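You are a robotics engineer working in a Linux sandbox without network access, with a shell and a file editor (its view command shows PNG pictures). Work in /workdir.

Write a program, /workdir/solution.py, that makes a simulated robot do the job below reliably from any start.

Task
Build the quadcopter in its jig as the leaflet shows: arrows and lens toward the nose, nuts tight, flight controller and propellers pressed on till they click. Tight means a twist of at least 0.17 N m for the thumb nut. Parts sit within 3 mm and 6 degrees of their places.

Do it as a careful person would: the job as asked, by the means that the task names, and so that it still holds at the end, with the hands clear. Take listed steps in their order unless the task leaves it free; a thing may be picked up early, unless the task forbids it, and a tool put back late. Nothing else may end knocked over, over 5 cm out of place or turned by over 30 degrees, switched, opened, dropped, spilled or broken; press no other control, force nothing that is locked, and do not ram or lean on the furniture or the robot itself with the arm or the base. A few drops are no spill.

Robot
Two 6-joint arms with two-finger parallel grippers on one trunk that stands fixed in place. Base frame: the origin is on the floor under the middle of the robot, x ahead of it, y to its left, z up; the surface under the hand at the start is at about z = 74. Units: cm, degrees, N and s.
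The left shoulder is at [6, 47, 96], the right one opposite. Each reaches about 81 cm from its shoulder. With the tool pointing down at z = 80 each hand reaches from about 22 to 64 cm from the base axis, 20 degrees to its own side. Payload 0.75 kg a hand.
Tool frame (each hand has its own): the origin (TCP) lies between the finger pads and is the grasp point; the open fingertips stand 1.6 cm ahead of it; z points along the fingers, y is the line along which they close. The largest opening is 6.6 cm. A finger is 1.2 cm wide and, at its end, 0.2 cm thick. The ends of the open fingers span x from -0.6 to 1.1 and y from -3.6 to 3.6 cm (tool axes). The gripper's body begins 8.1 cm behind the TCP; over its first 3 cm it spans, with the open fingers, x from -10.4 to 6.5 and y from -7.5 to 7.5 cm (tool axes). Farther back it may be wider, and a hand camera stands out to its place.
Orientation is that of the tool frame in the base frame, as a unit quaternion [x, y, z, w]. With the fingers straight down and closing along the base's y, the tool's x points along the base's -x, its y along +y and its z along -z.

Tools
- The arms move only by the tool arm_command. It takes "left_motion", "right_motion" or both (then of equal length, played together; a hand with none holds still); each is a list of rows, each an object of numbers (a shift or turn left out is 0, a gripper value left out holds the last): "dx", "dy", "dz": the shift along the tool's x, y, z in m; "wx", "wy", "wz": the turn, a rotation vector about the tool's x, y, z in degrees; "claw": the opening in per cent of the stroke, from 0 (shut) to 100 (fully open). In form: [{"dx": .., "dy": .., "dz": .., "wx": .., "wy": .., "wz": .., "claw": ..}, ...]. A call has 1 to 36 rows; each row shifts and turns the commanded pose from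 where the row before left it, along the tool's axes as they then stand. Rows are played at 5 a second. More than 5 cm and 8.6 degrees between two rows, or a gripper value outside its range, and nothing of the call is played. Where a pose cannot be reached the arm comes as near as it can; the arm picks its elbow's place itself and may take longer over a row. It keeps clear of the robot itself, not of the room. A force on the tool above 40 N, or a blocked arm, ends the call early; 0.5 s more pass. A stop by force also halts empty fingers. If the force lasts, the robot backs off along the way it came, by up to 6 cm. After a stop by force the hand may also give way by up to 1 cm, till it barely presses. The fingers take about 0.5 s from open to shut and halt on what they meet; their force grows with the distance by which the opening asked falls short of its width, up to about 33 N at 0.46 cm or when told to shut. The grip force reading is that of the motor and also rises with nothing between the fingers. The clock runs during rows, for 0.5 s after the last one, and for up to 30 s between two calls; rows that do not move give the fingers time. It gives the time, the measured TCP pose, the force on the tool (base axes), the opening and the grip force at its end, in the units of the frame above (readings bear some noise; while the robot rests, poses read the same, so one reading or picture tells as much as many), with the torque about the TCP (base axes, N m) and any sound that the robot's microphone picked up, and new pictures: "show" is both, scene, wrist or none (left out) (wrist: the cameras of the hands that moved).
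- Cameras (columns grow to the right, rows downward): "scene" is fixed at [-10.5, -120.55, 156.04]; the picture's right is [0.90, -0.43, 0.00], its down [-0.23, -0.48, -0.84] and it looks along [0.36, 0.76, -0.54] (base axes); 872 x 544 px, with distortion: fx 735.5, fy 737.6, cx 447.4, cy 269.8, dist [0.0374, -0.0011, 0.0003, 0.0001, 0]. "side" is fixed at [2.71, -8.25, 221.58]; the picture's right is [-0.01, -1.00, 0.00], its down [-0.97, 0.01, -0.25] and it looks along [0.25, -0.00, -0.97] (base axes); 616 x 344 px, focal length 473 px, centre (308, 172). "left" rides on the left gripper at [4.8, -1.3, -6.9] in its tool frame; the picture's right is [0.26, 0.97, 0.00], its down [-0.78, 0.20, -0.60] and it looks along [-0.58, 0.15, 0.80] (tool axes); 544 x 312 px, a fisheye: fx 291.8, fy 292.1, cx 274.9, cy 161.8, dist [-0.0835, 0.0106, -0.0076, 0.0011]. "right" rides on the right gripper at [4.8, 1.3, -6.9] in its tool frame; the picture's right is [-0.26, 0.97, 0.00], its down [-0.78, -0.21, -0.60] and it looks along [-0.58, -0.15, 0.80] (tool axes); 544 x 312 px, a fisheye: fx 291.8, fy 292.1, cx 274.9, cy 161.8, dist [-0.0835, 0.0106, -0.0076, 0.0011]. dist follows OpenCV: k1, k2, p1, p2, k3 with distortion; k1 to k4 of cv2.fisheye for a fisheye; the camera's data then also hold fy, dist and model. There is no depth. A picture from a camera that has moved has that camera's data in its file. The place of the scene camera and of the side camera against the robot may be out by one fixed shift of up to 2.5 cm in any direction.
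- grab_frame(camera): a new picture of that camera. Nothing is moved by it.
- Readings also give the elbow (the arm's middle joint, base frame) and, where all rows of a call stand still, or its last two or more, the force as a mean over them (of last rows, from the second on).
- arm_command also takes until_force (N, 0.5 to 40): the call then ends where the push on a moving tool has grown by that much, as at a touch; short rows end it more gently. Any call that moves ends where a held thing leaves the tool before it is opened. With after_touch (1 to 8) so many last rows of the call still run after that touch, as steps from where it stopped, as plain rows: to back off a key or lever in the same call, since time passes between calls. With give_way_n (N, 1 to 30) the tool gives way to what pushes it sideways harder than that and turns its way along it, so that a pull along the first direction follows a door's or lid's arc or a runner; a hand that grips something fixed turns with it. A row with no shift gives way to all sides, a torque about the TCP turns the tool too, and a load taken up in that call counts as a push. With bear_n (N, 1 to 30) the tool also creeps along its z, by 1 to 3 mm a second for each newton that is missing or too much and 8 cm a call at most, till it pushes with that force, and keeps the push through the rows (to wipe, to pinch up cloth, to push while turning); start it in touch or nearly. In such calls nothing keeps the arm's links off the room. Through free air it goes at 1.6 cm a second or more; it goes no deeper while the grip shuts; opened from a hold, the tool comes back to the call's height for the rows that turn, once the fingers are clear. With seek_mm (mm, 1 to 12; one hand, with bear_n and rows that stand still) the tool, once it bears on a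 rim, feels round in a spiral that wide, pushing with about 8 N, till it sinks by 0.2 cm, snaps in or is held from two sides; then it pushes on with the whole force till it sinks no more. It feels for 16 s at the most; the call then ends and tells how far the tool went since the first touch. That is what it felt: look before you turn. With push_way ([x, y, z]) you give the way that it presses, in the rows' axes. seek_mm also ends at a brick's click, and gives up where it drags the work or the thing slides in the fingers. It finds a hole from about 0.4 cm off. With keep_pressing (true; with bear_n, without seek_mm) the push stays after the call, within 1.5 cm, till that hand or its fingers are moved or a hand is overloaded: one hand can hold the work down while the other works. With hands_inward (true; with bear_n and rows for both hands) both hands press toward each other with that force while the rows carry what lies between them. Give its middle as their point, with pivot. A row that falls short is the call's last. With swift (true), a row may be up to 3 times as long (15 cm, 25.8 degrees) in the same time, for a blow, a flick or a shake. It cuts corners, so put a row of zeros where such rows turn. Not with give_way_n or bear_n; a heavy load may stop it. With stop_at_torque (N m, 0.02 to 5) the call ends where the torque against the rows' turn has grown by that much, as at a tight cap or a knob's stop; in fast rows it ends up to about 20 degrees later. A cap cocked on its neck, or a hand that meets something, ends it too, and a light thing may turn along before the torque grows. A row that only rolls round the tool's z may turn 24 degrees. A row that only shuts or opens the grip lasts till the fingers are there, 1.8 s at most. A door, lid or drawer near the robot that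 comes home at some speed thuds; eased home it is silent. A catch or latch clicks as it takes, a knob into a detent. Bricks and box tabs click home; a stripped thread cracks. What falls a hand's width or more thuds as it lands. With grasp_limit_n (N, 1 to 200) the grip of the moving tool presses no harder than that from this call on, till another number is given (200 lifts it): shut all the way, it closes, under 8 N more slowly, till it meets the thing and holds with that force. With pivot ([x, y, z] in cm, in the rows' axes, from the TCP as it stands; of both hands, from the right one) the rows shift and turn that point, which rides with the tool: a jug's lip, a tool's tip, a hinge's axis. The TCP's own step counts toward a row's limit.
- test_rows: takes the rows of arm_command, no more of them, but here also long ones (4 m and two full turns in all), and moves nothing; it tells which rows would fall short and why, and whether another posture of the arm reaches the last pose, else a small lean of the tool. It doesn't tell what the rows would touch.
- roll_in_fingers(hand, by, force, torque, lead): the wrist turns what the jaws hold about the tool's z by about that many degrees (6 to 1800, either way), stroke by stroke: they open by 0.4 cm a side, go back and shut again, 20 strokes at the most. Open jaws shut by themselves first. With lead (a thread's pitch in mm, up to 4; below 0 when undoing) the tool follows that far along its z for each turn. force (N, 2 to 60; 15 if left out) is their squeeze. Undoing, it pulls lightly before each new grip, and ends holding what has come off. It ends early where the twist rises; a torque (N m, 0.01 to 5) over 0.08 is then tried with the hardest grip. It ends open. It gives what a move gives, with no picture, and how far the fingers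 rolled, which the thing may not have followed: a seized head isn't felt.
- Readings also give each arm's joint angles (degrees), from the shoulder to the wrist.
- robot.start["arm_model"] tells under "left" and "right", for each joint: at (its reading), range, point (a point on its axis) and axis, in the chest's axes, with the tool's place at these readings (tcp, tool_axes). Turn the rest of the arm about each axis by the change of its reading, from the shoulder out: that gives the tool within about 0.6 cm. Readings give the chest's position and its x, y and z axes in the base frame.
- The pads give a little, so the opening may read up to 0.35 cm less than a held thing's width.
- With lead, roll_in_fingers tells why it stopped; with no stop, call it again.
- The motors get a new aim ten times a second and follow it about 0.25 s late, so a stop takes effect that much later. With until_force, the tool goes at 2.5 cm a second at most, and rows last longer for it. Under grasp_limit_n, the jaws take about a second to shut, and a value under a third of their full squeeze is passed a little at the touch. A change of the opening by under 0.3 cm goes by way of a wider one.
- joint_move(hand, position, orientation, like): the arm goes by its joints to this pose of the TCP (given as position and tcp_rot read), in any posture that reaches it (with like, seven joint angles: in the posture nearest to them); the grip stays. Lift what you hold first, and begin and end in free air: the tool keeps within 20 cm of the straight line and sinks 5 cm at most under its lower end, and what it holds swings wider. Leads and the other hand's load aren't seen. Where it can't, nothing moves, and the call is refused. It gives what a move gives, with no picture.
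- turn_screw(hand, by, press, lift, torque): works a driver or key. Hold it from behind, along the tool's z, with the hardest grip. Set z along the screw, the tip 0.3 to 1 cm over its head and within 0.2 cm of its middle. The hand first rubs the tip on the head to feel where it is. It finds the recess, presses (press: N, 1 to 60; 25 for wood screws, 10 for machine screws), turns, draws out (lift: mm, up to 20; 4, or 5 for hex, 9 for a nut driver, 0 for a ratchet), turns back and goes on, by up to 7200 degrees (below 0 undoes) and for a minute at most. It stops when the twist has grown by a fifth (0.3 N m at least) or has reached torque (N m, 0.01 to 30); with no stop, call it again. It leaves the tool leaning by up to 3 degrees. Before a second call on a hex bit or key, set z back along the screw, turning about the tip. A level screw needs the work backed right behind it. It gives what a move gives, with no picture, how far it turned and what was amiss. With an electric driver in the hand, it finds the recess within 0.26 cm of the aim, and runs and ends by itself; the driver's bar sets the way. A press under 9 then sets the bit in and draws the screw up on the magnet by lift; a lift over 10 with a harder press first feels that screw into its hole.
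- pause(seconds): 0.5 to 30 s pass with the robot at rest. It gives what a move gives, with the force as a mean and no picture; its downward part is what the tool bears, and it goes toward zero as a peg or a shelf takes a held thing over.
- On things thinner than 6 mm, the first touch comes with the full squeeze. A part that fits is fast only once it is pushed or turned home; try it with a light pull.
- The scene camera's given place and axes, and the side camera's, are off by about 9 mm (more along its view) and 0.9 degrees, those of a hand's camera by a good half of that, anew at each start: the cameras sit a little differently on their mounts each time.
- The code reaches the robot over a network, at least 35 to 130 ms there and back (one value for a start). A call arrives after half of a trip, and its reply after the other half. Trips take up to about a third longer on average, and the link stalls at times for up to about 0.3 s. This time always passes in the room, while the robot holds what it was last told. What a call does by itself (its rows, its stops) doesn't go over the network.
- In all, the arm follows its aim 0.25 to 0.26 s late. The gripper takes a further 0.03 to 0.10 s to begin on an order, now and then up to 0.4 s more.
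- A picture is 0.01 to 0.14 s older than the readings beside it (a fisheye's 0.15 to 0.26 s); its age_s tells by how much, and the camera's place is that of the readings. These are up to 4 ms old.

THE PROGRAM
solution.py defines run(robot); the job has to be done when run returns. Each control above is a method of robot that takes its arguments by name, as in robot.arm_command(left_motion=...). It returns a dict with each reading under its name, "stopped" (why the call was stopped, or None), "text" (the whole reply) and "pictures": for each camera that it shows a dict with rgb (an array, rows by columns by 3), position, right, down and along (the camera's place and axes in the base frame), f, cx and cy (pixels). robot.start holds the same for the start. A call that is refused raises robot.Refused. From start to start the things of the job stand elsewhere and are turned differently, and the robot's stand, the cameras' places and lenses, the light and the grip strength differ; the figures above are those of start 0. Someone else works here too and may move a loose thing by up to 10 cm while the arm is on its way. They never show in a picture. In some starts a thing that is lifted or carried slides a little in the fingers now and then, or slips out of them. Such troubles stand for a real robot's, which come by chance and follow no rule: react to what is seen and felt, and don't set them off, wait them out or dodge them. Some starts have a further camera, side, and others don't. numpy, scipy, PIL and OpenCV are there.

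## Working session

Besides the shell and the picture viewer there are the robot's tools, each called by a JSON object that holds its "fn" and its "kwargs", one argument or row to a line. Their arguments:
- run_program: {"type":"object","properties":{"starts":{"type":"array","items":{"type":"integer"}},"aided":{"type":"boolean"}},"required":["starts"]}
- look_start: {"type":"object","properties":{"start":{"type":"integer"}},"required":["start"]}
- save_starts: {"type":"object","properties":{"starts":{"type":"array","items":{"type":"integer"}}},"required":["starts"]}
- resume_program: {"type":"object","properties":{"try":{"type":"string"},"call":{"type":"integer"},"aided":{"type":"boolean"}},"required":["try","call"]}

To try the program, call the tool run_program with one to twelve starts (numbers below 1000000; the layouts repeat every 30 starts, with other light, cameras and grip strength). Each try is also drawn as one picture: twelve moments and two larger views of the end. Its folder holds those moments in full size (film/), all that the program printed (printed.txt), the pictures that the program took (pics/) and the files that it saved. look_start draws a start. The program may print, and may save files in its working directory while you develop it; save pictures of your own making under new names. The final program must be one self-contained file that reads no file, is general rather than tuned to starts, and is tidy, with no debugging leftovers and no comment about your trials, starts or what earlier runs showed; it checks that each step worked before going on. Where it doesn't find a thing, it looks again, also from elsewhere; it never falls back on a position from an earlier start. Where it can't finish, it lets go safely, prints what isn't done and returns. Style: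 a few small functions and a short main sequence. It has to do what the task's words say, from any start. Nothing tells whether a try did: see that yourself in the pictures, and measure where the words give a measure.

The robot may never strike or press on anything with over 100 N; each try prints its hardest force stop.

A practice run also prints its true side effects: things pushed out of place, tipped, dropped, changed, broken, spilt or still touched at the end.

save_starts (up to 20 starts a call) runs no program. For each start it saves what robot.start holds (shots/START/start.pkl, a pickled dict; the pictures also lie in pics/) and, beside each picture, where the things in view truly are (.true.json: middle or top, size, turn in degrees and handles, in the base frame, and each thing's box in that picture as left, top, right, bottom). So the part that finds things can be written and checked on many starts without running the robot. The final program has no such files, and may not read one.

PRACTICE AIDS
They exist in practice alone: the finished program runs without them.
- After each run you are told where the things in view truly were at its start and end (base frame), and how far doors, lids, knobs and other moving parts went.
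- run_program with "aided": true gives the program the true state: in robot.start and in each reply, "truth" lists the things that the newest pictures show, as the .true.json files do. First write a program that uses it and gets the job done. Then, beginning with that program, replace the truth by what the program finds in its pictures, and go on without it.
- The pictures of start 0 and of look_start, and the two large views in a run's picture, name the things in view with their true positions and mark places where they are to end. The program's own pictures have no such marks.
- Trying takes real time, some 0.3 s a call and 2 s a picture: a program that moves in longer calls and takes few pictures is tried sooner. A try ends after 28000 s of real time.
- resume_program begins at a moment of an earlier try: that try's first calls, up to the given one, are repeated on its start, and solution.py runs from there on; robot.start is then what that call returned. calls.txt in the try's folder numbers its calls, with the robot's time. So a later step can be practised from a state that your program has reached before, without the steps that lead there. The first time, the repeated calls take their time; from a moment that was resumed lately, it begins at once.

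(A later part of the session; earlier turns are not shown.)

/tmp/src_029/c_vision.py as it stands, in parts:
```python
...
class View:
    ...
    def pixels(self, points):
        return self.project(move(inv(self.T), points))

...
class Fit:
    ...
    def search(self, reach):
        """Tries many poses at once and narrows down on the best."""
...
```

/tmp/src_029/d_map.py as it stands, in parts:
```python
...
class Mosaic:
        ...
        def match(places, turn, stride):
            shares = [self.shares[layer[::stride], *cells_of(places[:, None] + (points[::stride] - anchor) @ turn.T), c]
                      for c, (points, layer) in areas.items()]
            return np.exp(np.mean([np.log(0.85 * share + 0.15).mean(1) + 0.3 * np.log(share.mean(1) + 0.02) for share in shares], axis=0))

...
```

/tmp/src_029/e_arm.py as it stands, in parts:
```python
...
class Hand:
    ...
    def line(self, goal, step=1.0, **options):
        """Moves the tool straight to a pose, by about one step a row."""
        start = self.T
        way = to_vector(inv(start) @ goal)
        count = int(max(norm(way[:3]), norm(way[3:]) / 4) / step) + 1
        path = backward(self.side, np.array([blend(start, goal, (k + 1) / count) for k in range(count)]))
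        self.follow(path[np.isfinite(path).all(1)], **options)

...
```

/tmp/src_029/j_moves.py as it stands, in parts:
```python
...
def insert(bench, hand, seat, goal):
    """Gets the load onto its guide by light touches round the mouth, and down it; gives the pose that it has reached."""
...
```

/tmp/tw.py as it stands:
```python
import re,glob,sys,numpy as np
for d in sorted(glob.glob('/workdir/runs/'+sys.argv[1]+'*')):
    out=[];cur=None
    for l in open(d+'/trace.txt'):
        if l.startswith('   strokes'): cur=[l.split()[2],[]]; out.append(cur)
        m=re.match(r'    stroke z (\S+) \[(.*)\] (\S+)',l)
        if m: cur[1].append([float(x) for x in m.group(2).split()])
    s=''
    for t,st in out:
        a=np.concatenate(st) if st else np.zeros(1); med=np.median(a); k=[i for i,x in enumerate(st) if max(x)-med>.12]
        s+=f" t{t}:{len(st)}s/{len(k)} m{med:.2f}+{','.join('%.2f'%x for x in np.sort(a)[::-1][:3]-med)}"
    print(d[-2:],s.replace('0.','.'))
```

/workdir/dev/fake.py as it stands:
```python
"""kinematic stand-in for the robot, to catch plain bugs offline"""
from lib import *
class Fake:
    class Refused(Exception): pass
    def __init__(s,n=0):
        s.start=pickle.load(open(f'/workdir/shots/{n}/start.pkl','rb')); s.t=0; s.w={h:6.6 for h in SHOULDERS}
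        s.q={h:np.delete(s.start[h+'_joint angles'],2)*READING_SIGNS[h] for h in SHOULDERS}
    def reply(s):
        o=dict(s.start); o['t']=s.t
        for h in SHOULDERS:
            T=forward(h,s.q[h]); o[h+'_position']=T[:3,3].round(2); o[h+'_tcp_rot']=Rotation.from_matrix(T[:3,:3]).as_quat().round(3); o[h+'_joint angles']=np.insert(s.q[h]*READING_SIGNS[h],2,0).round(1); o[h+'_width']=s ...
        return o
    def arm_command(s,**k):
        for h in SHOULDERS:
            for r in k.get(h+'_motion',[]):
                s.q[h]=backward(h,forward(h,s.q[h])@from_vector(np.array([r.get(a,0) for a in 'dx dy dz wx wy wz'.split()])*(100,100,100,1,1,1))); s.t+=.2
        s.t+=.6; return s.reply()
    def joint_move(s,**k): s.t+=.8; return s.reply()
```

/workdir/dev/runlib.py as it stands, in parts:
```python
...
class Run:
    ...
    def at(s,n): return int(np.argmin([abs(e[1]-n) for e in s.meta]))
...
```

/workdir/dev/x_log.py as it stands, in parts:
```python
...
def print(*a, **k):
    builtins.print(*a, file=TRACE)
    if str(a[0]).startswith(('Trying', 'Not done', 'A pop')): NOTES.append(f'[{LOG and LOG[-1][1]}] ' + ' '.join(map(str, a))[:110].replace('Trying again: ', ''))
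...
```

View /tmp/a.png

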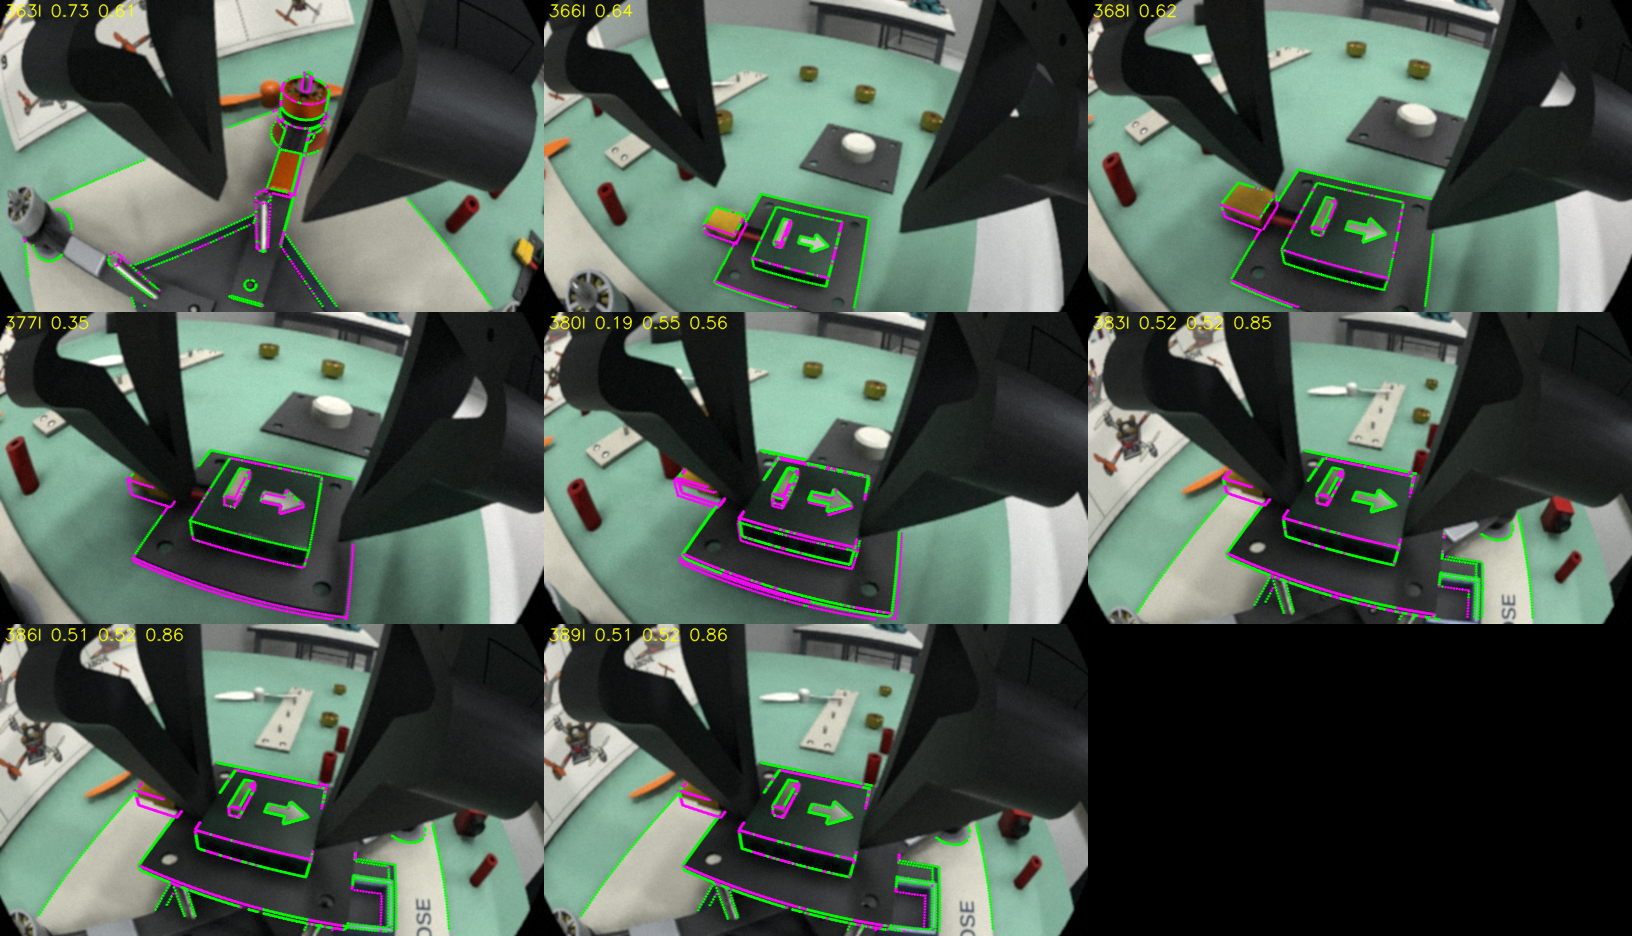

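```bash
cd /workdir; for d in runs/029_start* runs/026_start*; do echo -n "$d: "; awk '/(mount|relay) power/{c=1;next} c&&/miss/{printf "%s ", $0} c&&/opening/{printf "%s |", $0; c=0} /Trying/{c=0}' $d/trace.txt | tr -s ' ' | cut -c1-250; echo; done; cat dev/runlib.py | head -60
```

```text
runs/029_start60:  miss [-0.9 -1. -0.1] opening 3.68 held [-0.1 0.05 -0. 0.18 0.11 -0.09] |

runs/029_start66:  miss [-0.4 -0.5 -0.6] opening 3.69 held [-0.02 -0. 0.05 -0.07 0.15 -0.21] |

runs/029_start67:  miss [0.7 0.3 0.7] opening 3.67 held [-0.04 -0.03 -0.01 0.26 -0. 0.09] | miss [ 0.7 -1.4 4.4] miss [ 1.1 -1.1 4. ] miss [ 0.6 -0.9 4. ] miss [-0.7 0.6 3.4] opening 3.67 held [ 0.04 -0.21 -0.39 0.49 -0.01 0.48] |

runs/029_start68:  miss [-0.3 -0.5 -0.1] opening 3.67 held [ 0.01 -0.07 0.03 -0.19 -0.23 -0.03] | miss [ 0.4 -0.3 0.5] opening 3.67 held [ 0.05 0.07 -0.07 0.33 -0.14 -0.04] |

runs/029_start70: 
runs/029_start71:  miss [0.5 0.7 0.5] opening 3.67 held [ 0.06 -0.02 -0.01 -0.05 -0.09 -0.06] |

runs/029_start72:  miss [1.1 1.2 3.9] miss [0.4 0.8 3.4] miss [0.5 1. 3.3] miss [ 1.1 -0.8 2.8] miss [1.3 1.5 3.3] miss [1. 0.3 2.5] miss [1.2 1.2 2.6] miss [0.8 0.8 2.7] opening 3.71 held [-0.05 -0.02 -0.32 -0.39 0.98 -0.35] |

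runs/029_start74:  miss [-0.8 -1. -1. ] opening 3.67 held [ 0.12 0.14 0.11 0.19 -0.24 0. ] | miss [0.1 0.6 0.4] opening 3.67 held [-0.09 0.01 -0.04 0.21 0.24 -0.14] |

runs/029_start75:  miss [-0.3 0.2 -0.4] opening 3.68 held [ 0.01 -0.01 0.04 -0.13 -0.07 0.05] |

runs/029_start76:  miss [-0.5 -1.3 -0.2] miss [0.6 0.9 0.4] opening 3.68 held [ 0.08 -0.03 -0.04 -0.05 -0.21 0.07] |

runs/029_start77:  miss [ 0.4 -1.5 5.5] miss [ 0.4 -1.4 5. ] miss [ 0.8 -1.3 4.5] miss [-0.5 1.2 3.8] opening 3.7 held [ 0.13 -0.37 -0.29 0.3 0.32 0.23] | miss [-0.1 -0.4 -0.1] opening 3.7 held [ 0.06 0.11 0. 0.06 -0.27 0.32] |

runs/029_start78:  miss [ 0. -1.1 -0.3] opening 3.69 held [ 0.05 0.1 0.04 0.29 -0.06 0.13] | miss [1.6 1.1 4. ] miss [2. 0.5 3.7] miss [1.3 0.4 3.8] miss [-0.9 -0.3 3.6] opening 3.74 held [ 0.33 0.11 -0.4 -0.06 0.86 0.54] |

runs/026_start31: 
runs/026_start32:  miss [-0.5 0.8 -0.4] opening 3.67 held [-0.01 0.01 0.01 0.18 -0.04 -0.06] |

runs/026_start33:  miss [ 0.4 -0.6 0.2] opening 3.68 held [ 0.07 -0.14 -0.03 -0.22 0.01 -0.13] |

runs/026_start34:  miss [-0.5 0.7 -0.8] opening 3.67 held [-0.06 -0.04 0.08 0.03 0.05 0.16] |

runs/026_start35: 
runs/026_start39:  miss [-0.5 -0.1 -0.3] opening 3.69 held [ 0.07 0.02 0.03 0.2 -0.02 -0.01] | miss [ 0.1 -0.6 0.6] opening 3.69 held [ 0.03 0.02 -0.01 -0.24 -0.34 -0.07] |

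runs/026_start43:  miss [-0.9 -1.1 -0.2] opening 3.7 held [-0.1 -0.07 0.05 -0.05 0.23 0.16] |

runs/026_start50:  miss [-0.6 -0.8 -0.1] opening 3.7 held [-0.03 0.09 0.04 0.33 0.33 0. ] |

runs/026_start52:  miss [ 0.3 -0.5 -0.4] opening 3.68 held [-0.01 -0.08 0.04 0. 0.18 0.12] | miss [0.5 1. 0. ] opening 3.68 held [ 0.12 -0.03 0.06 0.03 -0.38 -0.11] |

runs/026_start55:  miss [ 0. -0.8 0.1] opening 3.7 held [-0.11 -0.01 -0.05 0.4 0.05 0.06] |

runs/026_start57:  miss [0.2 0.9 0.6] opening 3.67 held [ 0.08 -0.05 -0.01 0.13 -0.06 -0.02] |

runs/026_start59:  miss [ 0. -0.2 0.2] opening 3.7 held [ 0.02 -0.02 -0.02 0.05 0. -0.25] |

from lib import *
import os,re,json
from fake import Fake
exec(open('/workdir/dev/x_log.py').read().split('_look = ')[0].replace("open('trace.txt', 'w', buffering=1)",'sys.stdout')); _s=open('/workdir/dev/x_log.py').read()
exec('def _name(m): return next((k for k, v in MODELS.items() if v is m), None)\n'+_s[_s.index('def state_of'):])
class Run:
    def __init__(s,d):
        s.d=d if d.startswith('/') else sorted(glob.glob('/workdir/runs/'+d+('' if '_' in d else '_*')))[0]
        s.data=pickle.load(open(s.d+'/log.pkl','rb')); s.log=s.data['log']; s.points=s.data['points']; s.start=int(re.search(r'start(\d+)',s.d).group(1))
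        fs=[f for f in glob.glob(s.d+'/pics/*.png') if re.search(r'/\d+_(left|right).png',f) and not os.path.basename(f).startswith('000_')]
        fs.sort(key=lambda f:int(os.path.basename(f).split('_')[0])); s.meta=[e for e in s.log if e[0]=='view']
        s.files=fs[len(fs)-len(s.meta):] if len(s.meta) else []
    def bench(s,k=-1):
        b=Bench(Logged(Fake(s.start%30)))
        if isinstance(k,str): k=[i for i,p in enumerate(s.points) if k in p[0]][-1]
        restore(b,s.points[k][1])
        if len(b.hands[0].errors)==19:
            for h in b.hands: h.errors=h.errors[:18]; h.sightings=[(a,T@pose((0,0,-.4)),w) for a,T,w in h.sightings]
            calibrate(b)
        return b
    def view(s,i,b=None):
        _,n,side,m=s.meta[i]; v=View(dict(m['pic'],rgb=cv2.imread(s.files[i])[...,::-1].copy()),m['gain'])
        v.T,v.raw,v.side,v.n,v.opening,cam=m['T'],m['raw'],side,n,m['opening'],m['camera']
        if b: v.hand=h=b.hands[side=='right']; v.T=h.camera_at(v.raw); cam=h.camera
        v.cam=cam; v.tool=v.T@inv(cam); v.hide(fingers_model(round(v.opening,1)),inv(cam),3); return v
    def views(s,b=None): return [s.view(i,b) for i in range(len(s.meta))]
    def at(s,n): return int(np.argmin([abs(e[1]-n) for e in s.meta]))
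    def calls(s): return [e for e in s.log if e[0]=='call']
def image(v,sc=1): return draw(v,[],sc)
NAMES={'orange motor arm':'orange arm','silver motor arm':'silver arm','nose camera':'camera','red spacer':'spacer'}
def true_things(s):
    out={}
    for f in glob.glob(f'/workdir/shots/{s%30}/pics/*.true.json'):
        for t in json.load(open(f))['things']: out[tuple(t['centre'])]=(NAMES.get(t['name'],t['name']),np.array(t['centre']),t['yaw'])
    return list(out.values())
```

```bash
cd /workdir; cat > /tmp/lead.py <<'E'
import sys; sys.path.insert(0,'/workdir/dev')
from runlib import *
import cv2, numpy as np
r=Run('029_start77')
ims=[]
for n in (366,368):
    v=r.at(n)
    f=[e for e in r.log if e[0]=='fit' and e[1]==n][-1][3]
    T=f['body']
    # orthographic view at z=.5 above the board
    xs,ys=np.meshgrid(np.arange(-4,6,.0125),np.arange(4,-4,-.0125))
    P=np.stack([xs,ys,0*xs+.6],-1)@T[:3,:3].T+T[:3,3]
    px=v.pixels(P).astype(np.float32)
    im=cv2.remap(v.picture,px[...,0],px[...,1],cv2.INTER_CUBIC)
    im=np.clip(im*1.8,0,255).astype(np.uint8)
    for y in (-1,-.5,0,.5,1): cv2.line(im,(440,int((4-y)*80)),(455,int((4-y)*80)),(255,255,0),1)
    ims.append(im)
cv2.imwrite('/tmp/a.png',np.hstack(ims)[...,::-1])
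E
python3 /tmp/lead.py
```

```text
Traceback (most recent call last):
  File "/tmp/lead.py", line 13, in <module>
    px=v.pixels(P).astype(np.float32)
       ^^^^^^^^
AttributeError: 'int' object has no attribute 'pixels'
```

View /tmp/a.png

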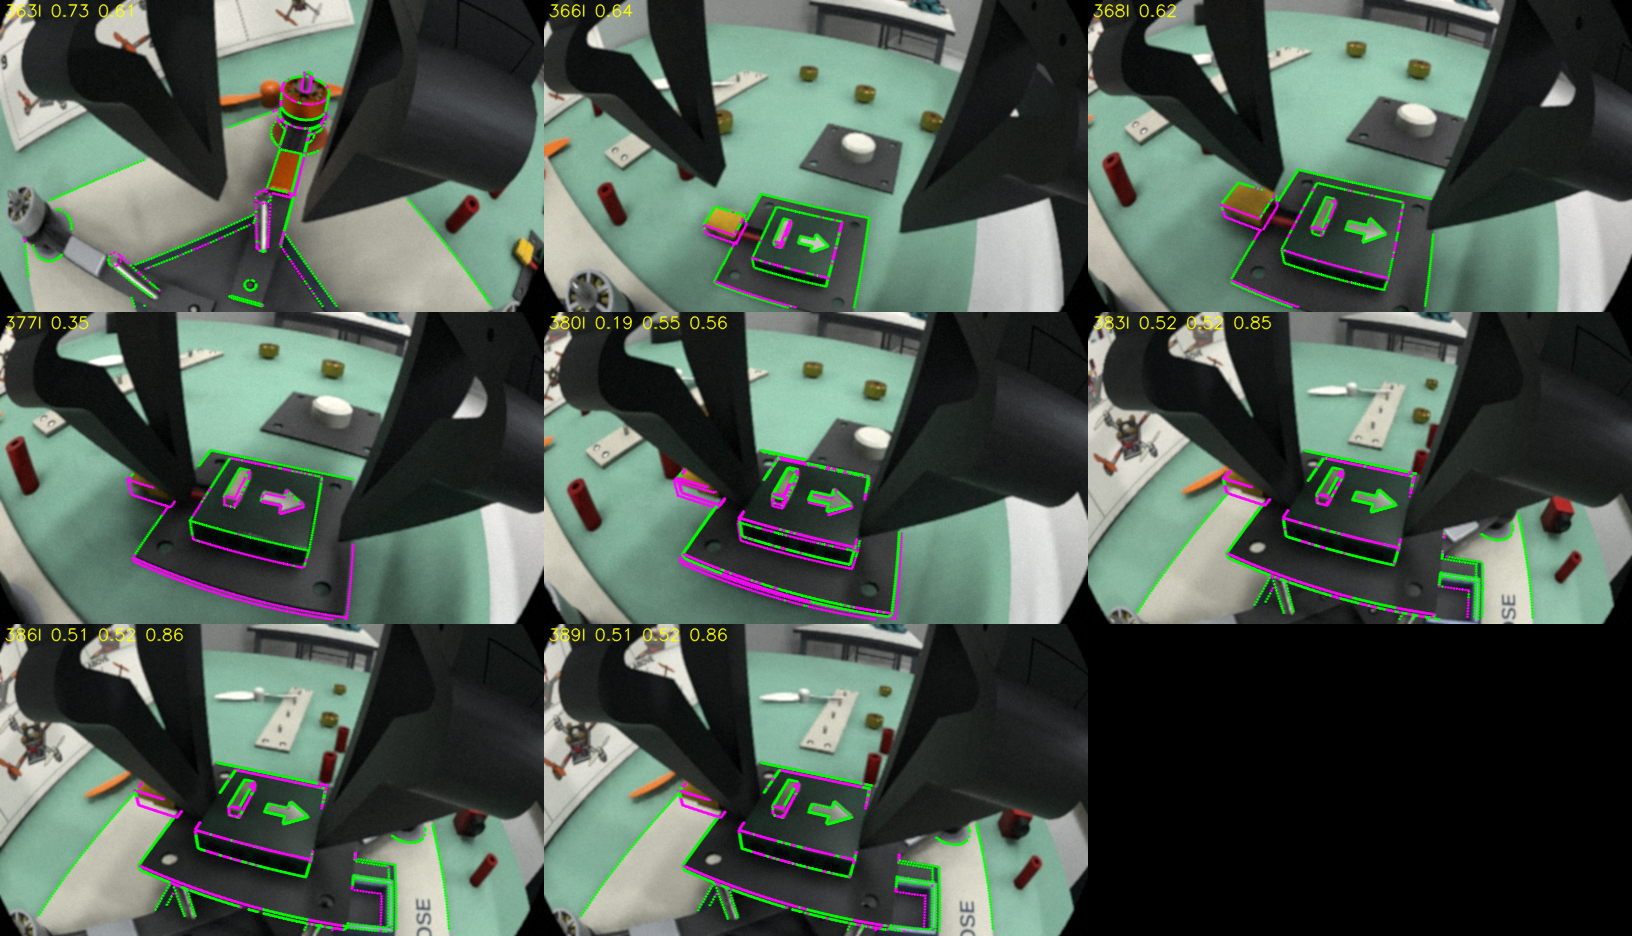

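```bash
cd /workdir; sed -i 's/v=r.at(n)/v=r.view(r.at(n))/' /tmp/lead.py; python3 /tmp/lead.py
```

```text
(no output)
```

View /tmp/a.png

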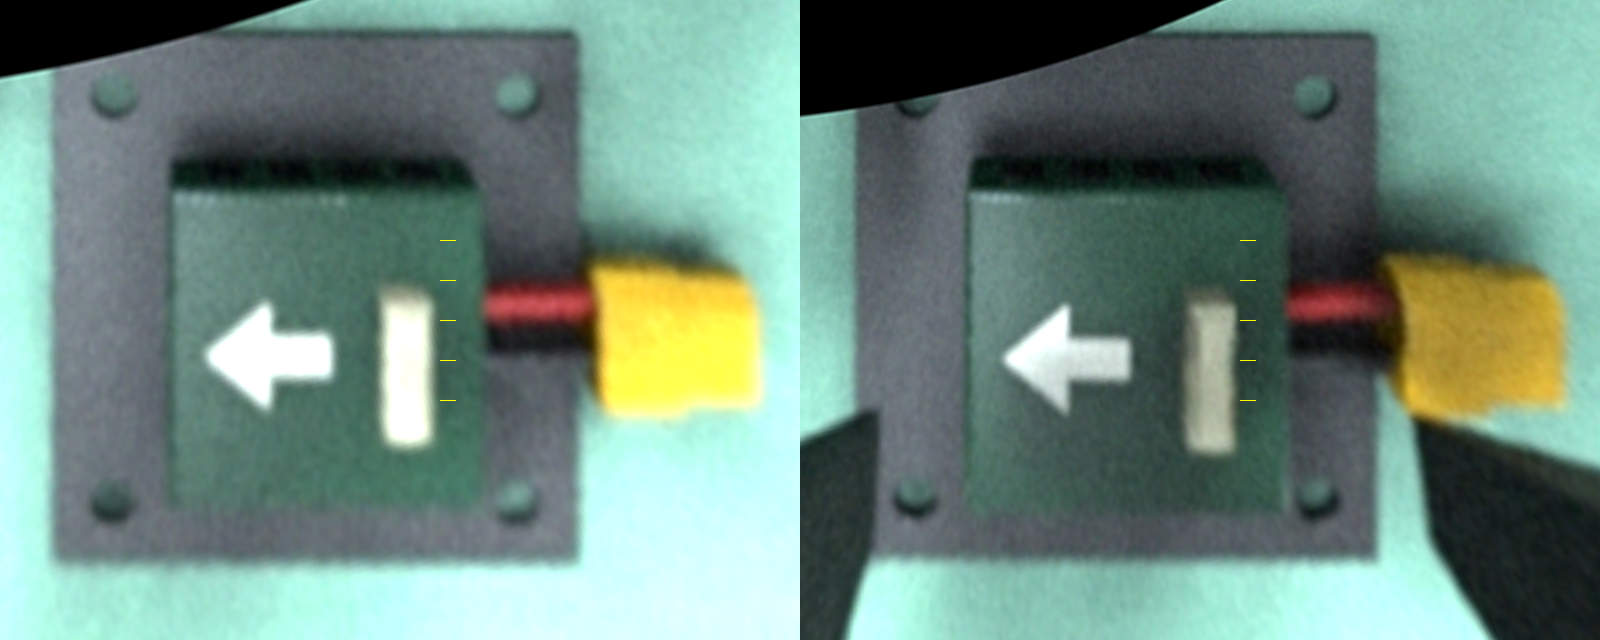

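```bash
cd /workdir; python3 /tmp/tw.py 029; for s in 66 72; do echo == $s; grep -h "stroke\|MISHAP" runs/029_start$s/trace.txt | awk '{z=$3} /strokes/||/MISHAP/||(z<0.16)' | cut -c1-130 | awk '/strokes/{n=0} {a[n++]=$0; print}' | grep -v "^$" | awk '{m=0; for(i=4;i<NF;i++){x=$i; gsub(/[\[\]]/,"",x); if(x+0>m)m=x+0} if(m>0.17||/strokes|MISHAP/)print}' ; done
```

```text
60  t0:8s/1 m.07+.26,.21,.11 t0:9s/2 m.08+.22,.22,.15 t7:18s/2 m.05+.23,.18,.17 t0:8s/1 m.08+.27,.24,.05
66  t7:15s/1 m.06+.23,.22,.10 t19:25s/2 m.00+.28,.20,.12 t0:12s/4 m.08+.21,.18,.18 t0:1s/0 m.22+.07,.05,-.05 t7:18s/4 m.06+.21,.19,.16
67  t0:9s/2 m.11+.27,.18,.09 t13:16s/1 m.06+.34,.18,.07 t0:9s/1 m.11+.28,.23,.11 t0:9s/1 m.10+.28,.19,.12
68  t0:9s/2 m.09+.31,.22,.15 t13:17s/2 m.02+.29,.24,.06 t0:9s/2 m.09+.27,.20,.16 t0:10s/2 m.10+.24,.23,.17
70 
71  t0:8s/1 m.10+.25,.23,.10 t7:14s/1 m.08+.19,.19,.06 t7:17s/2 m.08+.33,.30,.15 t19:26s/3 m.03+.37,.36,.16
72  t7:15s/2 m.07+.28,.21,.10 t19:25s/2 m.01+.26,.22,.06 t0:9s/0 m.07+.11,.07,.07 t0:3s/0 m.20+.07,.07,.06 t0:12s/0 m.22+.11,.08,.07 t0:1s/0 m.36+.08,-.08 t13:24s/8 m.05+.19,.18,.18
74  t0:8s/1 m.08+.32,.28,.13 t0:8s/1 m.09+.34,.26,.05 t0:8s/1 m.10+.35,.28,.04 t0:8s/1 m.09+.32,.27,.04
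75  t0:8s/2 m.09+.27,.17,.14 t0:9s/2 m.09+.33,.27,.13 t0:9s/1 m.07+.34,.31,.06 t0:8s/1 m.09+.28,.25,.06
76  t0:8s/1 m.09+.33,.22,.09 t7:17s/2 m.06+.28,.25,.16 t19:25s/2 m.00+.37,.32,.12 t13:19s/2 m.04+.33,.31,.10
77  t0:10s/3 m.09+.21,.20,.17 t13:0s/0 m.00+.00 t0:2s/0 m.06+.06,.01,.01 t0:12s/0 m.08+.05,.04,.04 t0:1s/0 m.07+.04,.01,.01 t0:1s/0 m.07+.00,.00,.00 t0:12s/0 m.08+.07,.05,.05 t0:0s/0 m.00+.00 t0:0s/0 m.00+.00 t0:0s/0 m.00+.00 t0:0s/0 m.00+.00 t0:0s/0 m.00+.00 t0:12s/0 m.07+.07,.05,.05
78  t0:9s/2 m.08+.24,.23,.16 t7:18s/3 m.07+.24,.20,.15 t7:20s/3 m.07+.21,.21,.17 t19:26s/3 m.01+.32,.31,.14
== 66
[252] t=362 MISHAP a pose is out of reach
[276] t=388 MISHAP a pose is out of reach
   strokes right 7 150
    stroke z 0.08 [0.08 0.29 0.28] 2.07
   strokes left 19 90
    stroke z -0.03 [0.09 0.2 ] 2.1
    stroke z -0.02 [0.12 0.28] 2.07
   strokes left 0 270
    stroke z 0.07 [0.29 0.23 0.15] 2.07
    stroke z 0.04 [0.1  0.24 0.07 0.22] 2.1
    stroke z 0.01 [0.14 0.26 0.07 0.26] 2.1
    stroke z 0.01 [0.08 0.26 0.12 0.24] 2.07
[1487] t=1802 MISHAP a nut does not come tight
   strokes left 0 270
    stroke z 0.08 [0.17 0.27 0.1  0.29] 2.07
   strokes left 7 150
    stroke z 0.09 [0.27 0.15 0.2 ] 2.1
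    stroke z 0.08 [0.14 0.21 0.19 0.2 ] 2.1
    stroke z 0.04 [0.17 0.2  0.21 0.22] 2.1
    stroke z 0.04 [0.1  0.25] 2.1
== 72
[434] t=593 MISHAP a power board is not between the fingers
   strokes right 7 150
    stroke z 0.07 [0.1  0.35 0.17 0.11] 2.08
    stroke z 0.06 [0.28] 2.08
   strokes right 19 90
    stroke z 0.00 [0.06 0.27] 2.05
    stroke z -0.02 [0.23] 2.08
   strokes left 0 270
    stroke z 0.03 [0.08 0.09 0.09 0.07 0.05 0.18] 2.05
[1466] t=1792 MISHAP stopped (left hand): the held thing left the tool; the commanded pose is now the measured one
   strokes left 0 270
    stroke z -0.01 [0.16 0.26 0.14 0.26] 2.08
    stroke z -0.01 [0.2  0.27 0.18 0.24] 2.08
    stroke z -0.02 [0.19 0.27 0.08] 0.9
[1505] t=1843 MISHAP stopped (left hand): the held thing left the tool; the commanded pose is now the measured one
   strokes left 0 270
    stroke z -0.03 [0.18 0.14 0.21 0.17 0.22] 2.11
    stroke z -0.00 [0.22 0.17 0.23 0.15 0.22 0.12] 2.08
    stroke z -0.01 [0.25 0.19 0.22] 2.11
    stroke z -0.00 [0.26 0.1  0.23] 2.11
    stroke z -0.01 [0.24 0.09 0.25] 2.11
    stroke z -0.01 [0.27 0.11 0.23] 2.11
    stroke z 0.00 [0.24 0.15 0.28] 2.08
    stroke z 0.01 [0.23 0.12 0.23 0.11 0.24 0.14] 2.08
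    stroke z -0.03 [0.27 0.12 0.29] 2.08
    stroke z -0.01 [0.24 0.09 0.3  0.17 0.26] 2.08
    stroke z -0.02 [0.33 0.22 0.26] 1.41
    stroke z 0.02 [0.26 0.19 0.28] 2.08
[1662] t=2037 MISHAP a nut does not come tight
   strokes left 0 270
   strokes left 13 135
```

```bash
cd /workdir; cat > /tmp/dep.py <<'E'
import sys,glob,re,collections
import numpy as np
out=collections.defaultdict(list)
for d in sorted(glob.glob('/workdir/runs/029*')+glob.glob('/workdir/runs/026*')):
    name=None
    for l in open(d+'/trace.txt'):
        if l.startswith('  mount'): m=re.match(r'  mount (.*?) \[.*?\] \S+ (\S+) (\d+)',l); name=m.group(1).split()[-1]; cur=dict(s=d.split('start')[1],tilt=m.group(3),d=[],chk=None); out[name].append(cur); feel=0
        if not name: continue
        if 'deeper' in l: feel=float(l.split()[-1])
        if 'attempt' in l and float(l.split()[-1])>.5: cur['d'].append((float(l.split()[-1]),feel))
        if l.startswith('   check'): cur['chk']=[float(x) for x in re.search(r'\[(.*?)\]',l).group(1).split()]
for k in sys.argv[1:]:
    print(k+':',' '.join(f"{c['s']}:"+','.join(f'{a:.2f}{b:+.2f}' for a,b in (c['d'] if len(c['d'])<4 else c['d'][:2]+c['d'][-1:]))+(f"({c['chk'][2]:.2f})" if c['chk'] else '') for c in out[k] if c['d']).replace('0.','.'))
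E
python3 /tmp/dep.py arm board camera spacer plate
```

```text
arm: 31:4.21+.01(.03) 32:4.26-.02(.11) 32:4.26+.01(.03) 32:4.26-.08(.10) 32:4.29-.12(-.01) 33:4.27+.11(.03) 33:4.29-.03(-.02) 33:4.20+.04(-.02) 33:4.28-.13(.12) 34:4.30-.15(.05) 34:4.24-.09(.06) 34:4.22+.02(.00) 34:4.27+.02(-.01) 35:4.23+.19(.10) 35:.54+.55,.55+.55,.54+.58 35:4.24+.03(-.02) 35:4.31+.01(.07) 39:4.27-.02(.05) 39:4.12+.06(-.02) 39:4.30+.04(.06) 39:4.19+.10(-.06) 43:4.28+.12(-.02) 43:4.15+.07(-.05) 43:4.26-.05(.02) 43:4.27+.03(.03) 50:4.26-.04(.02) 50:4.29-.25(-.03) 50:4.30+.00(.03) 50:4.28+.03(.05) 52:4.20+.07(.06) 52:4.24-.05(.04) 52:4.18+.03(.01) 52:4.19+.04(-.02) 55:4.31-.07(.01) 55:4.31+.02(-.03) 55:4.31+.11(-.02) 55:4.29-.01(-.01) 57:4.22-.01(.01) 57:4.22+.02(.03) 57:4.31+.03(.01) 57:4.21+.01(-.04) 59:4.19+.05(.05) 59:4.25+.02(-.03) 59:4.28+.07(.05) 59:4.25+.07(-.04) 60:4.29+.06(-.02) 60:4.24+.10(-.00) 60:4.22+.14(.06) 60:4.29+.03(-.03) 66:4.26+.15(.05) 66:4.27+.07(-.01) 66:4.17-.07(.05) 66:4.32-.05(.01) 67:4.25-.02(.00) 67:4.28+.03(.01) 67:4.28-.02(.02) 67:4.30-.06(.03) 68:4.26-.03(-.01) 68:4.27-.06(.01) 68:4.30+.01(-.01) 68:4.30-.15(.02) 71:4.20+.10(.00) 71:4.31-.02(-.04) 71:4.28+.04(-.03) 71:4.31-.08(-.04) 72:4.25+.04(-.01) 72:4.32+.05(-.04) 72:4.34-.06(.00) 72:4.26+.20(.05) 74:4.29+.08(.01) 74:4.11+.13(.02) 74:4.33-.04(.06) 74:4.30-.05(-.02) 75:4.30-.04(-.04) 75:4.27-.02(-.01) 75:4.24-.03(.02) 75:4.29+.02(-.01) 76:4.29+.13(.05) 76:4.27-.05(-.03) 76:4.20+.00(-.03) 76:4.05+.13,4.07+.13,4.01+.17 76:4.12+.08(-.01) 77:4.22+.08(-.03) 77:4.22-.10(.00) 77:4.25+.06(-.01) 77:4.26+.08(-.01) 78:4.30+.10(.03) 78:4.11+.12(.04) 78:4.22+.05(-.04) 78:4.30-.01(.00)
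board: 32:3.82-.01(.20) 33:3.79+.02(.16) 34:3.83-.04(.11) 39:3.79+.04(.05) 43:3.83-.04(.14) 50:3.79+.02(.11) 52:3.77+.03(.18) 55:3.81-.02(.21) 57:3.79+.02(.09) 59:3.78-.04(.13) 60:3.83-.01(.03) 66:3.81+.00(.04) 67:3.82-.03(.09) 68:3.76+.03(.11) 71:3.77+.02(.13) 72:3.81-.08(.27) 74:3.79-.02(.13) 75:3.79+.01(.08) 76:3.61-.19(-.07) 77:3.29+.02,3.31+.02,3.21+.04 77:3.79+.03(.02) 78:3.77+.04(.14)
camera: 32:.95+.07(-.12) 33:1.01+.23(-.12) 34:1.00+.24(-.13) 39:1.01+.08(-.09) 43:.97+.02(-.09) 50:.99+.22(-.15) 52:.96+.18(-.10) 55:.98+.11(-.02) 57:.95+.12(-.03) 59:.95+.22(-.01) 60:1.00+.11(-.03) 66:1.00-.03(-.00) 67:.97+.07(-.01) 68:.98-.06(.05) 71:.95+.02(.04) 72:1.02+.02(-.03) 74:.99+.10(-.03) 75:1.01+.05(-.06) 76:1.00+.04(.04) 77:1.00-.01(.06) 78:.99-.01(.04)
spacer: 32:3.56-.00(.07) 32:3.59-.01(-.02) 32:3.58-.08(.04) 32:3.55-.07(-.00) 33:3.54+.12(-.02) 33:3.56-.05(.03) 33:3.55-.05(.03) 33:3.48-.04(.06) 34:3.59+.07(.02) 34:3.55+.06(-.05) 34:3.57+.01(.01) 34:3.56+.05(-.04) 39:3.55+.04(.06) 39:3.46-.16(.10) 39:3.56-.22(.09) 39:3.54-.00(-.04) 43:3.55+.07(.05) 43:3.48+.10(.03) 43:3.48+.07(.02) 43:3.56+.10(.04) 50:3.56-.02(.05) 50:3.43+.74(-.00) 50:3.57-.07(.02) 50:3.52+.03(.03) 52:3.57+.07(.06) 52:3.57+.01(.06) 52:3.55+.02(.01) 52:3.57+.00(-.01) 55:3.57-.00(.03) 55:3.56-.01(.01) 55:3.57+.03(.05) 55:3.56-.04(-.00) 57:3.54+.08(.03) 57:3.58+.04(-.00) 57:3.54+.08(.05) 57:3.56+.09(.04) 59:3.54+.06(.02) 59:3.58-.05(.06) 59:3.54+.07(.03) 59:3.54+.01(.00) 60:2.85+.06(.01) 60:2.93+.10(-.03) 60:2.79+.07(-.00) 60:2.80+.06(.00) 66:2.93+.07(.00) 66:2.92-.09(.04) 66:2.86-.03(.09) 66:2.94-.22(.11) 67:2.83+.01(.02) 67:2.88-.09(.06) 67:2.88+.00(-.04) 67:2.95+.00(-.06) 68:2.88-.04(.09) 68:3.11-.08(.09) 68:2.85+.02(-.05) 68:2.82+.02(.08) 71:2.88-.00(.02) 71:2.91-.00(.03) 71:2.86+.03(.01) 71:2.86+.77(.09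) 72:2.89+.03(.02) 72:2.84-.06(-.03) 72:2.90-.04(.07) 72:2.43-.03(.02) 74:2.82+.09(.00) 74:2.84+.10(-.03) 74:2.78+.09(.02) 74:2.78+.03(.05) 75:2.82+.04(-.00) 75:3.01-.02(.03) 75:2.92-.03(.05) 75:2.79+.06(-.01) 76:2.97+.06(-.01) 76:2.88+.02(.06) 76:2.89+.05(.06) 76:2.94-.02(.01) 77:2.89+.08(-.01) 77:2.84+.02(.02) 77:2.64-.01(-.01) 77:2.88-.03(-.04) 78:2.96+.09(.01) 78:2.88+.05(.02) 78:2.91+.07(.03) 78:2.88+.03(.02)
plate: 32:.94-.02(.02) 33:.94+.03(-.01) 34:.98+.02(-.01) 39:.96+.02(.00) 43:.95+.02(.12) 50:.96-.00(.00) 52:.96+.02(.13) 55:.81+.01(.01) 57:.99-.02(-.04) 59:.94+.04(-.00) 60:.97+.02(.05) 66:.96-.04(.03) 67:.97-.09(-.03) 68:.94+.03(-.02) 71:.94-.01(.11) 72:.95-.03(.04) 74:.92+.03(-.02) 75:.95-.02(.04) 76:.95-.03(.00) 77:.94+.01(.01) 78:.94+.01(.05)
```

```bash
cd /workdir; for k in arm board controller camera spacer plate nut propeller; do echo -n "$k: "; grep -h "^  mount.*$k \[" runs/029*/trace.txt | sed -E 's/.*\] ([0-9.]+) (l|r)[a-z]+ ([0-9]+) .*/\1t\3/' | sort -n | tail -14 | tr '\n' ' '; echo; done; grep -h "^  relay" runs/029*/trace.txt | sed -E 's/  relay (.*) \[.*\] ([0-9.]+) (l|r)[a-z]+ ([0-9]+) .*/\1 \2t\4/' | sort | tr '\n' ';'; cat dev/t_topple.py dev/t_plan.py
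```

```text
arm: 3.4t19 3.4t19 3.5t7 3.7t0 4.1t0 4.1t24 4.3t24 4.3t7 4.5t7 5.5t13 6.5t13 7.2t24 7.7t29 11.1t24 
board: 0.0t0 0.0t0 0.4t0 1.2t7 1.2t7 2.4t7 3.2t19 3.4t7 4.5t19 5.0t24 5.2t19 5.2t19 6.9t13 7.7t13 
controller: 0.0t0 0.0t0 0.0t0 0.0t0 0.9t0 1.2t7 3.1t13 3.3t19 3.3t19 4.1t24 7.4t43 7.9t39 
camera: 0.0t0 0.0t0 0.0t0 0.0t0 0.0t0 0.1t0 1.2t7 1.2t7 1.5t7 5.5t24 5.7t34 8.4t34 
spacer: 3.4t19 4.0t24 4.1t24 4.4t24 4.8t29 4.8t29 4.8t29 5.9t34 5.9t34 5.9t34 6.5t39 6.6t39 7.1t39 7.3t39 
plate: 0.0t0 0.0t0 0.0t0 1.2t7 1.2t7 2.2t13 2.2t13 2.4t13 4.4t24 4.8t29 4.8t29 
nut: 3.2t19 3.2t19 4.0t24 4.0t24 4.0t24 4.0t24 4.2t24 4.3t24 4.8t29 4.8t29 5.0t29 6.5t39 6.5t39 7.0t39 
propeller: 1.3t7 2.2t13 2.2t13 2.2t13 3.2t19 3.2t19 4.0t24 4.0t24 4.2t24 4.6t24 4.8t29 6.8t34 8.4t46 11.4t13 
camera 3.9t13;flight controller 7.5t35;nut 4.2t12;nut 4.8t24;nut 7.0t29;orange arm 1.1t7;orange arm 2.7t2;orange arm 4.0t3;orange arm 4.5t7;orange arm 8.3t7;orange propeller 10.6t9;orange propeller 11.5t23;orange propeller 22.3t29;orange propeller 3.3t0;orange propeller 5.3t2;power board 2.0t0;power board 2.4t1;power board 2.6t1;silver arm 10.1t41;silver arm 2.0t6;silver arm 2.1t3;silver arm 2.1t6;silver arm 3.7t2;silver arm 3.8t7;silver arm 4.0t0;silver arm 4.6t2;silver arm 5.0t1;silver arm 5.2t7;silver arm 5.9t5;silver arm 7.2t7;silver arm 8.3t51;spacer 1.2t0;spacer 7.7t35;top plate 3.5t0;top plate 3.6t13;white propeller 0.9t3;white propeller 12.6t25;white propeller 12.9t18;white propeller 4.1t1;white propeller 4.3t0;white propeller 9.3t9;white propeller 9.9t1;import sys; sys.path.insert(0,'/workdir/dev')
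import t_plan; from t_plan import *
lib.print=lambda *a: log.append(f'({a[3]:.0f},t{a[5]})')
rng=np.random.default_rng(1)
for name in sys.argv[1:]:
  kind=name.split()[-1]
  for R in KINDS[kind].falls:
    for k in range(4):
        b=layout(8); t=loose(b,name)[0]; log.clear(); t0=time.time()
        sp=free_spots(b,t,b.bodies(t)); p=sp[rng.integers(len(sp))][1]
        t.T=flat(*p[:3,3],0)@flat(0,0,-p[2,3]+TABLE+(BOARD if p[2,3]>74.7 else 0),yaw_of(p) if kind=='arm' else rng.uniform(0,360))@resting(t.model,R); s=t.T[:3,3].round(0)
        for n in range(3):
            ok=relay(b,t,SEATS)
            if not ok or not t.toppled: break
        print(name,round(tilt_of(pose(R=R))),s,ok,*log,round(time.time()-t0),flush=True)
import sys; sys.path.insert(0,'/workdir/dev')
from runlib import *
import lib
log=[]
def pick(bench,thing,grip): grip.hand.load=thing
def set_down(bench,hand,spot): hand.load.T=spot; hand.load=None
def mount(bench,hand,seat,goal):
    if seat.name=='nut':
        ways=[(h,t,longest_arc(bench,h,hand.load,goal,t)) for h in bench.hands for t in (HOLDS['nut'][0].tool(0,tilt,0,0) for tilt in TILTS if abs(tilt)<40)]
        h,t,y=max(ways,key=lambda way:np.log(len(way[2]))-tilt_of(way[1])/35); log.append(f'n{h.side[0]}{tilt_of(t):.0f}/{y[0]-y[-1]:.0f}')
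    note_done(bench,hand.load,seat,goal); hand.load=None
def pr(*a):
    if a[0]=='  relay' or a[3]>9: log.append(f'{a[0][2].upper()}:{a[1][:3]}{a[1].split()[-1][:3]}({a[3]:.0f},{a[5]})')
vars(lib).update(pick=pick,set_down=set_down,mount=mount,print=pr,checkpoint=lambda *a:0)
J=pickle.load(open('/workdir/dev/jigs.pkl','rb')); base=pickle.load(open('/tmp/found0.pkl','rb'))
def layout(s):
    b=Bench(Logged(Fake(s))); restore(b,base); j=np.array([46.1 if J[s][0]<48.3 else 50.5,J[s][1]]); b.jig.T=flat(*j,TABLE); b.filled={}
    b.things=[b.jig,Thing('rail',flat(*j+(-6.5,22.8),TABLE)),Thing('rack',flat(*j+(3.5,-27.5),TABLE))]; rng=np.random.default_rng(s)
    for h in b.hands: h.errors=h.errors.copy(); h.errors[:6]=rng.normal(0,1,6)*(1.2,.7,.7,3,1.2,3)
    for n,p,y in true_things(s):
        if n not in MODELS: continue
        t=Thing(n,np.eye(4)); R=rot('z',y+(0 if 'arm' in n else 90))@(rot('y',-6.75) if 'arm' in n and p[2]<76 else np.eye(3)); t.T=pose(p-R@t.middle,R); b.things.append(t)
    b.bare=(abs(cell_centres()-(47,0))<(22,64)).all(-1)
    for T in [T for c,T in free_spots(b,Thing('nut',np.eye(4)),b.bodies())[::7] if c<1.5 and T[2,3]<74.1][::-1]:
        if len(loose(b,'nut'))<4 and rng.random()<.08 and min(norm(T[:2,3]-x[:2]) for x in SHOULDERS.values())<62 and all(norm(T[:2,3]-o.T[:2,3])>5 for o in loose(b)): b.things.append(Thing('nut',T))
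    return b
if __name__=='__main__':
  for s in map(int,sys.argv[1:]):
    b=layout(s); t0=time.time(); log.clear()
    try:
        if 1:
            while seats := open_seats(b):
                advance(b, seats)
                if len(log)>40: raise Mishap('loop')
    except Mishap as e: log.append(f'FAIL {e}')
    print(s,b.jig.T[:2,3].round(1),*log,round(time.time()-t0),flush=True)
```

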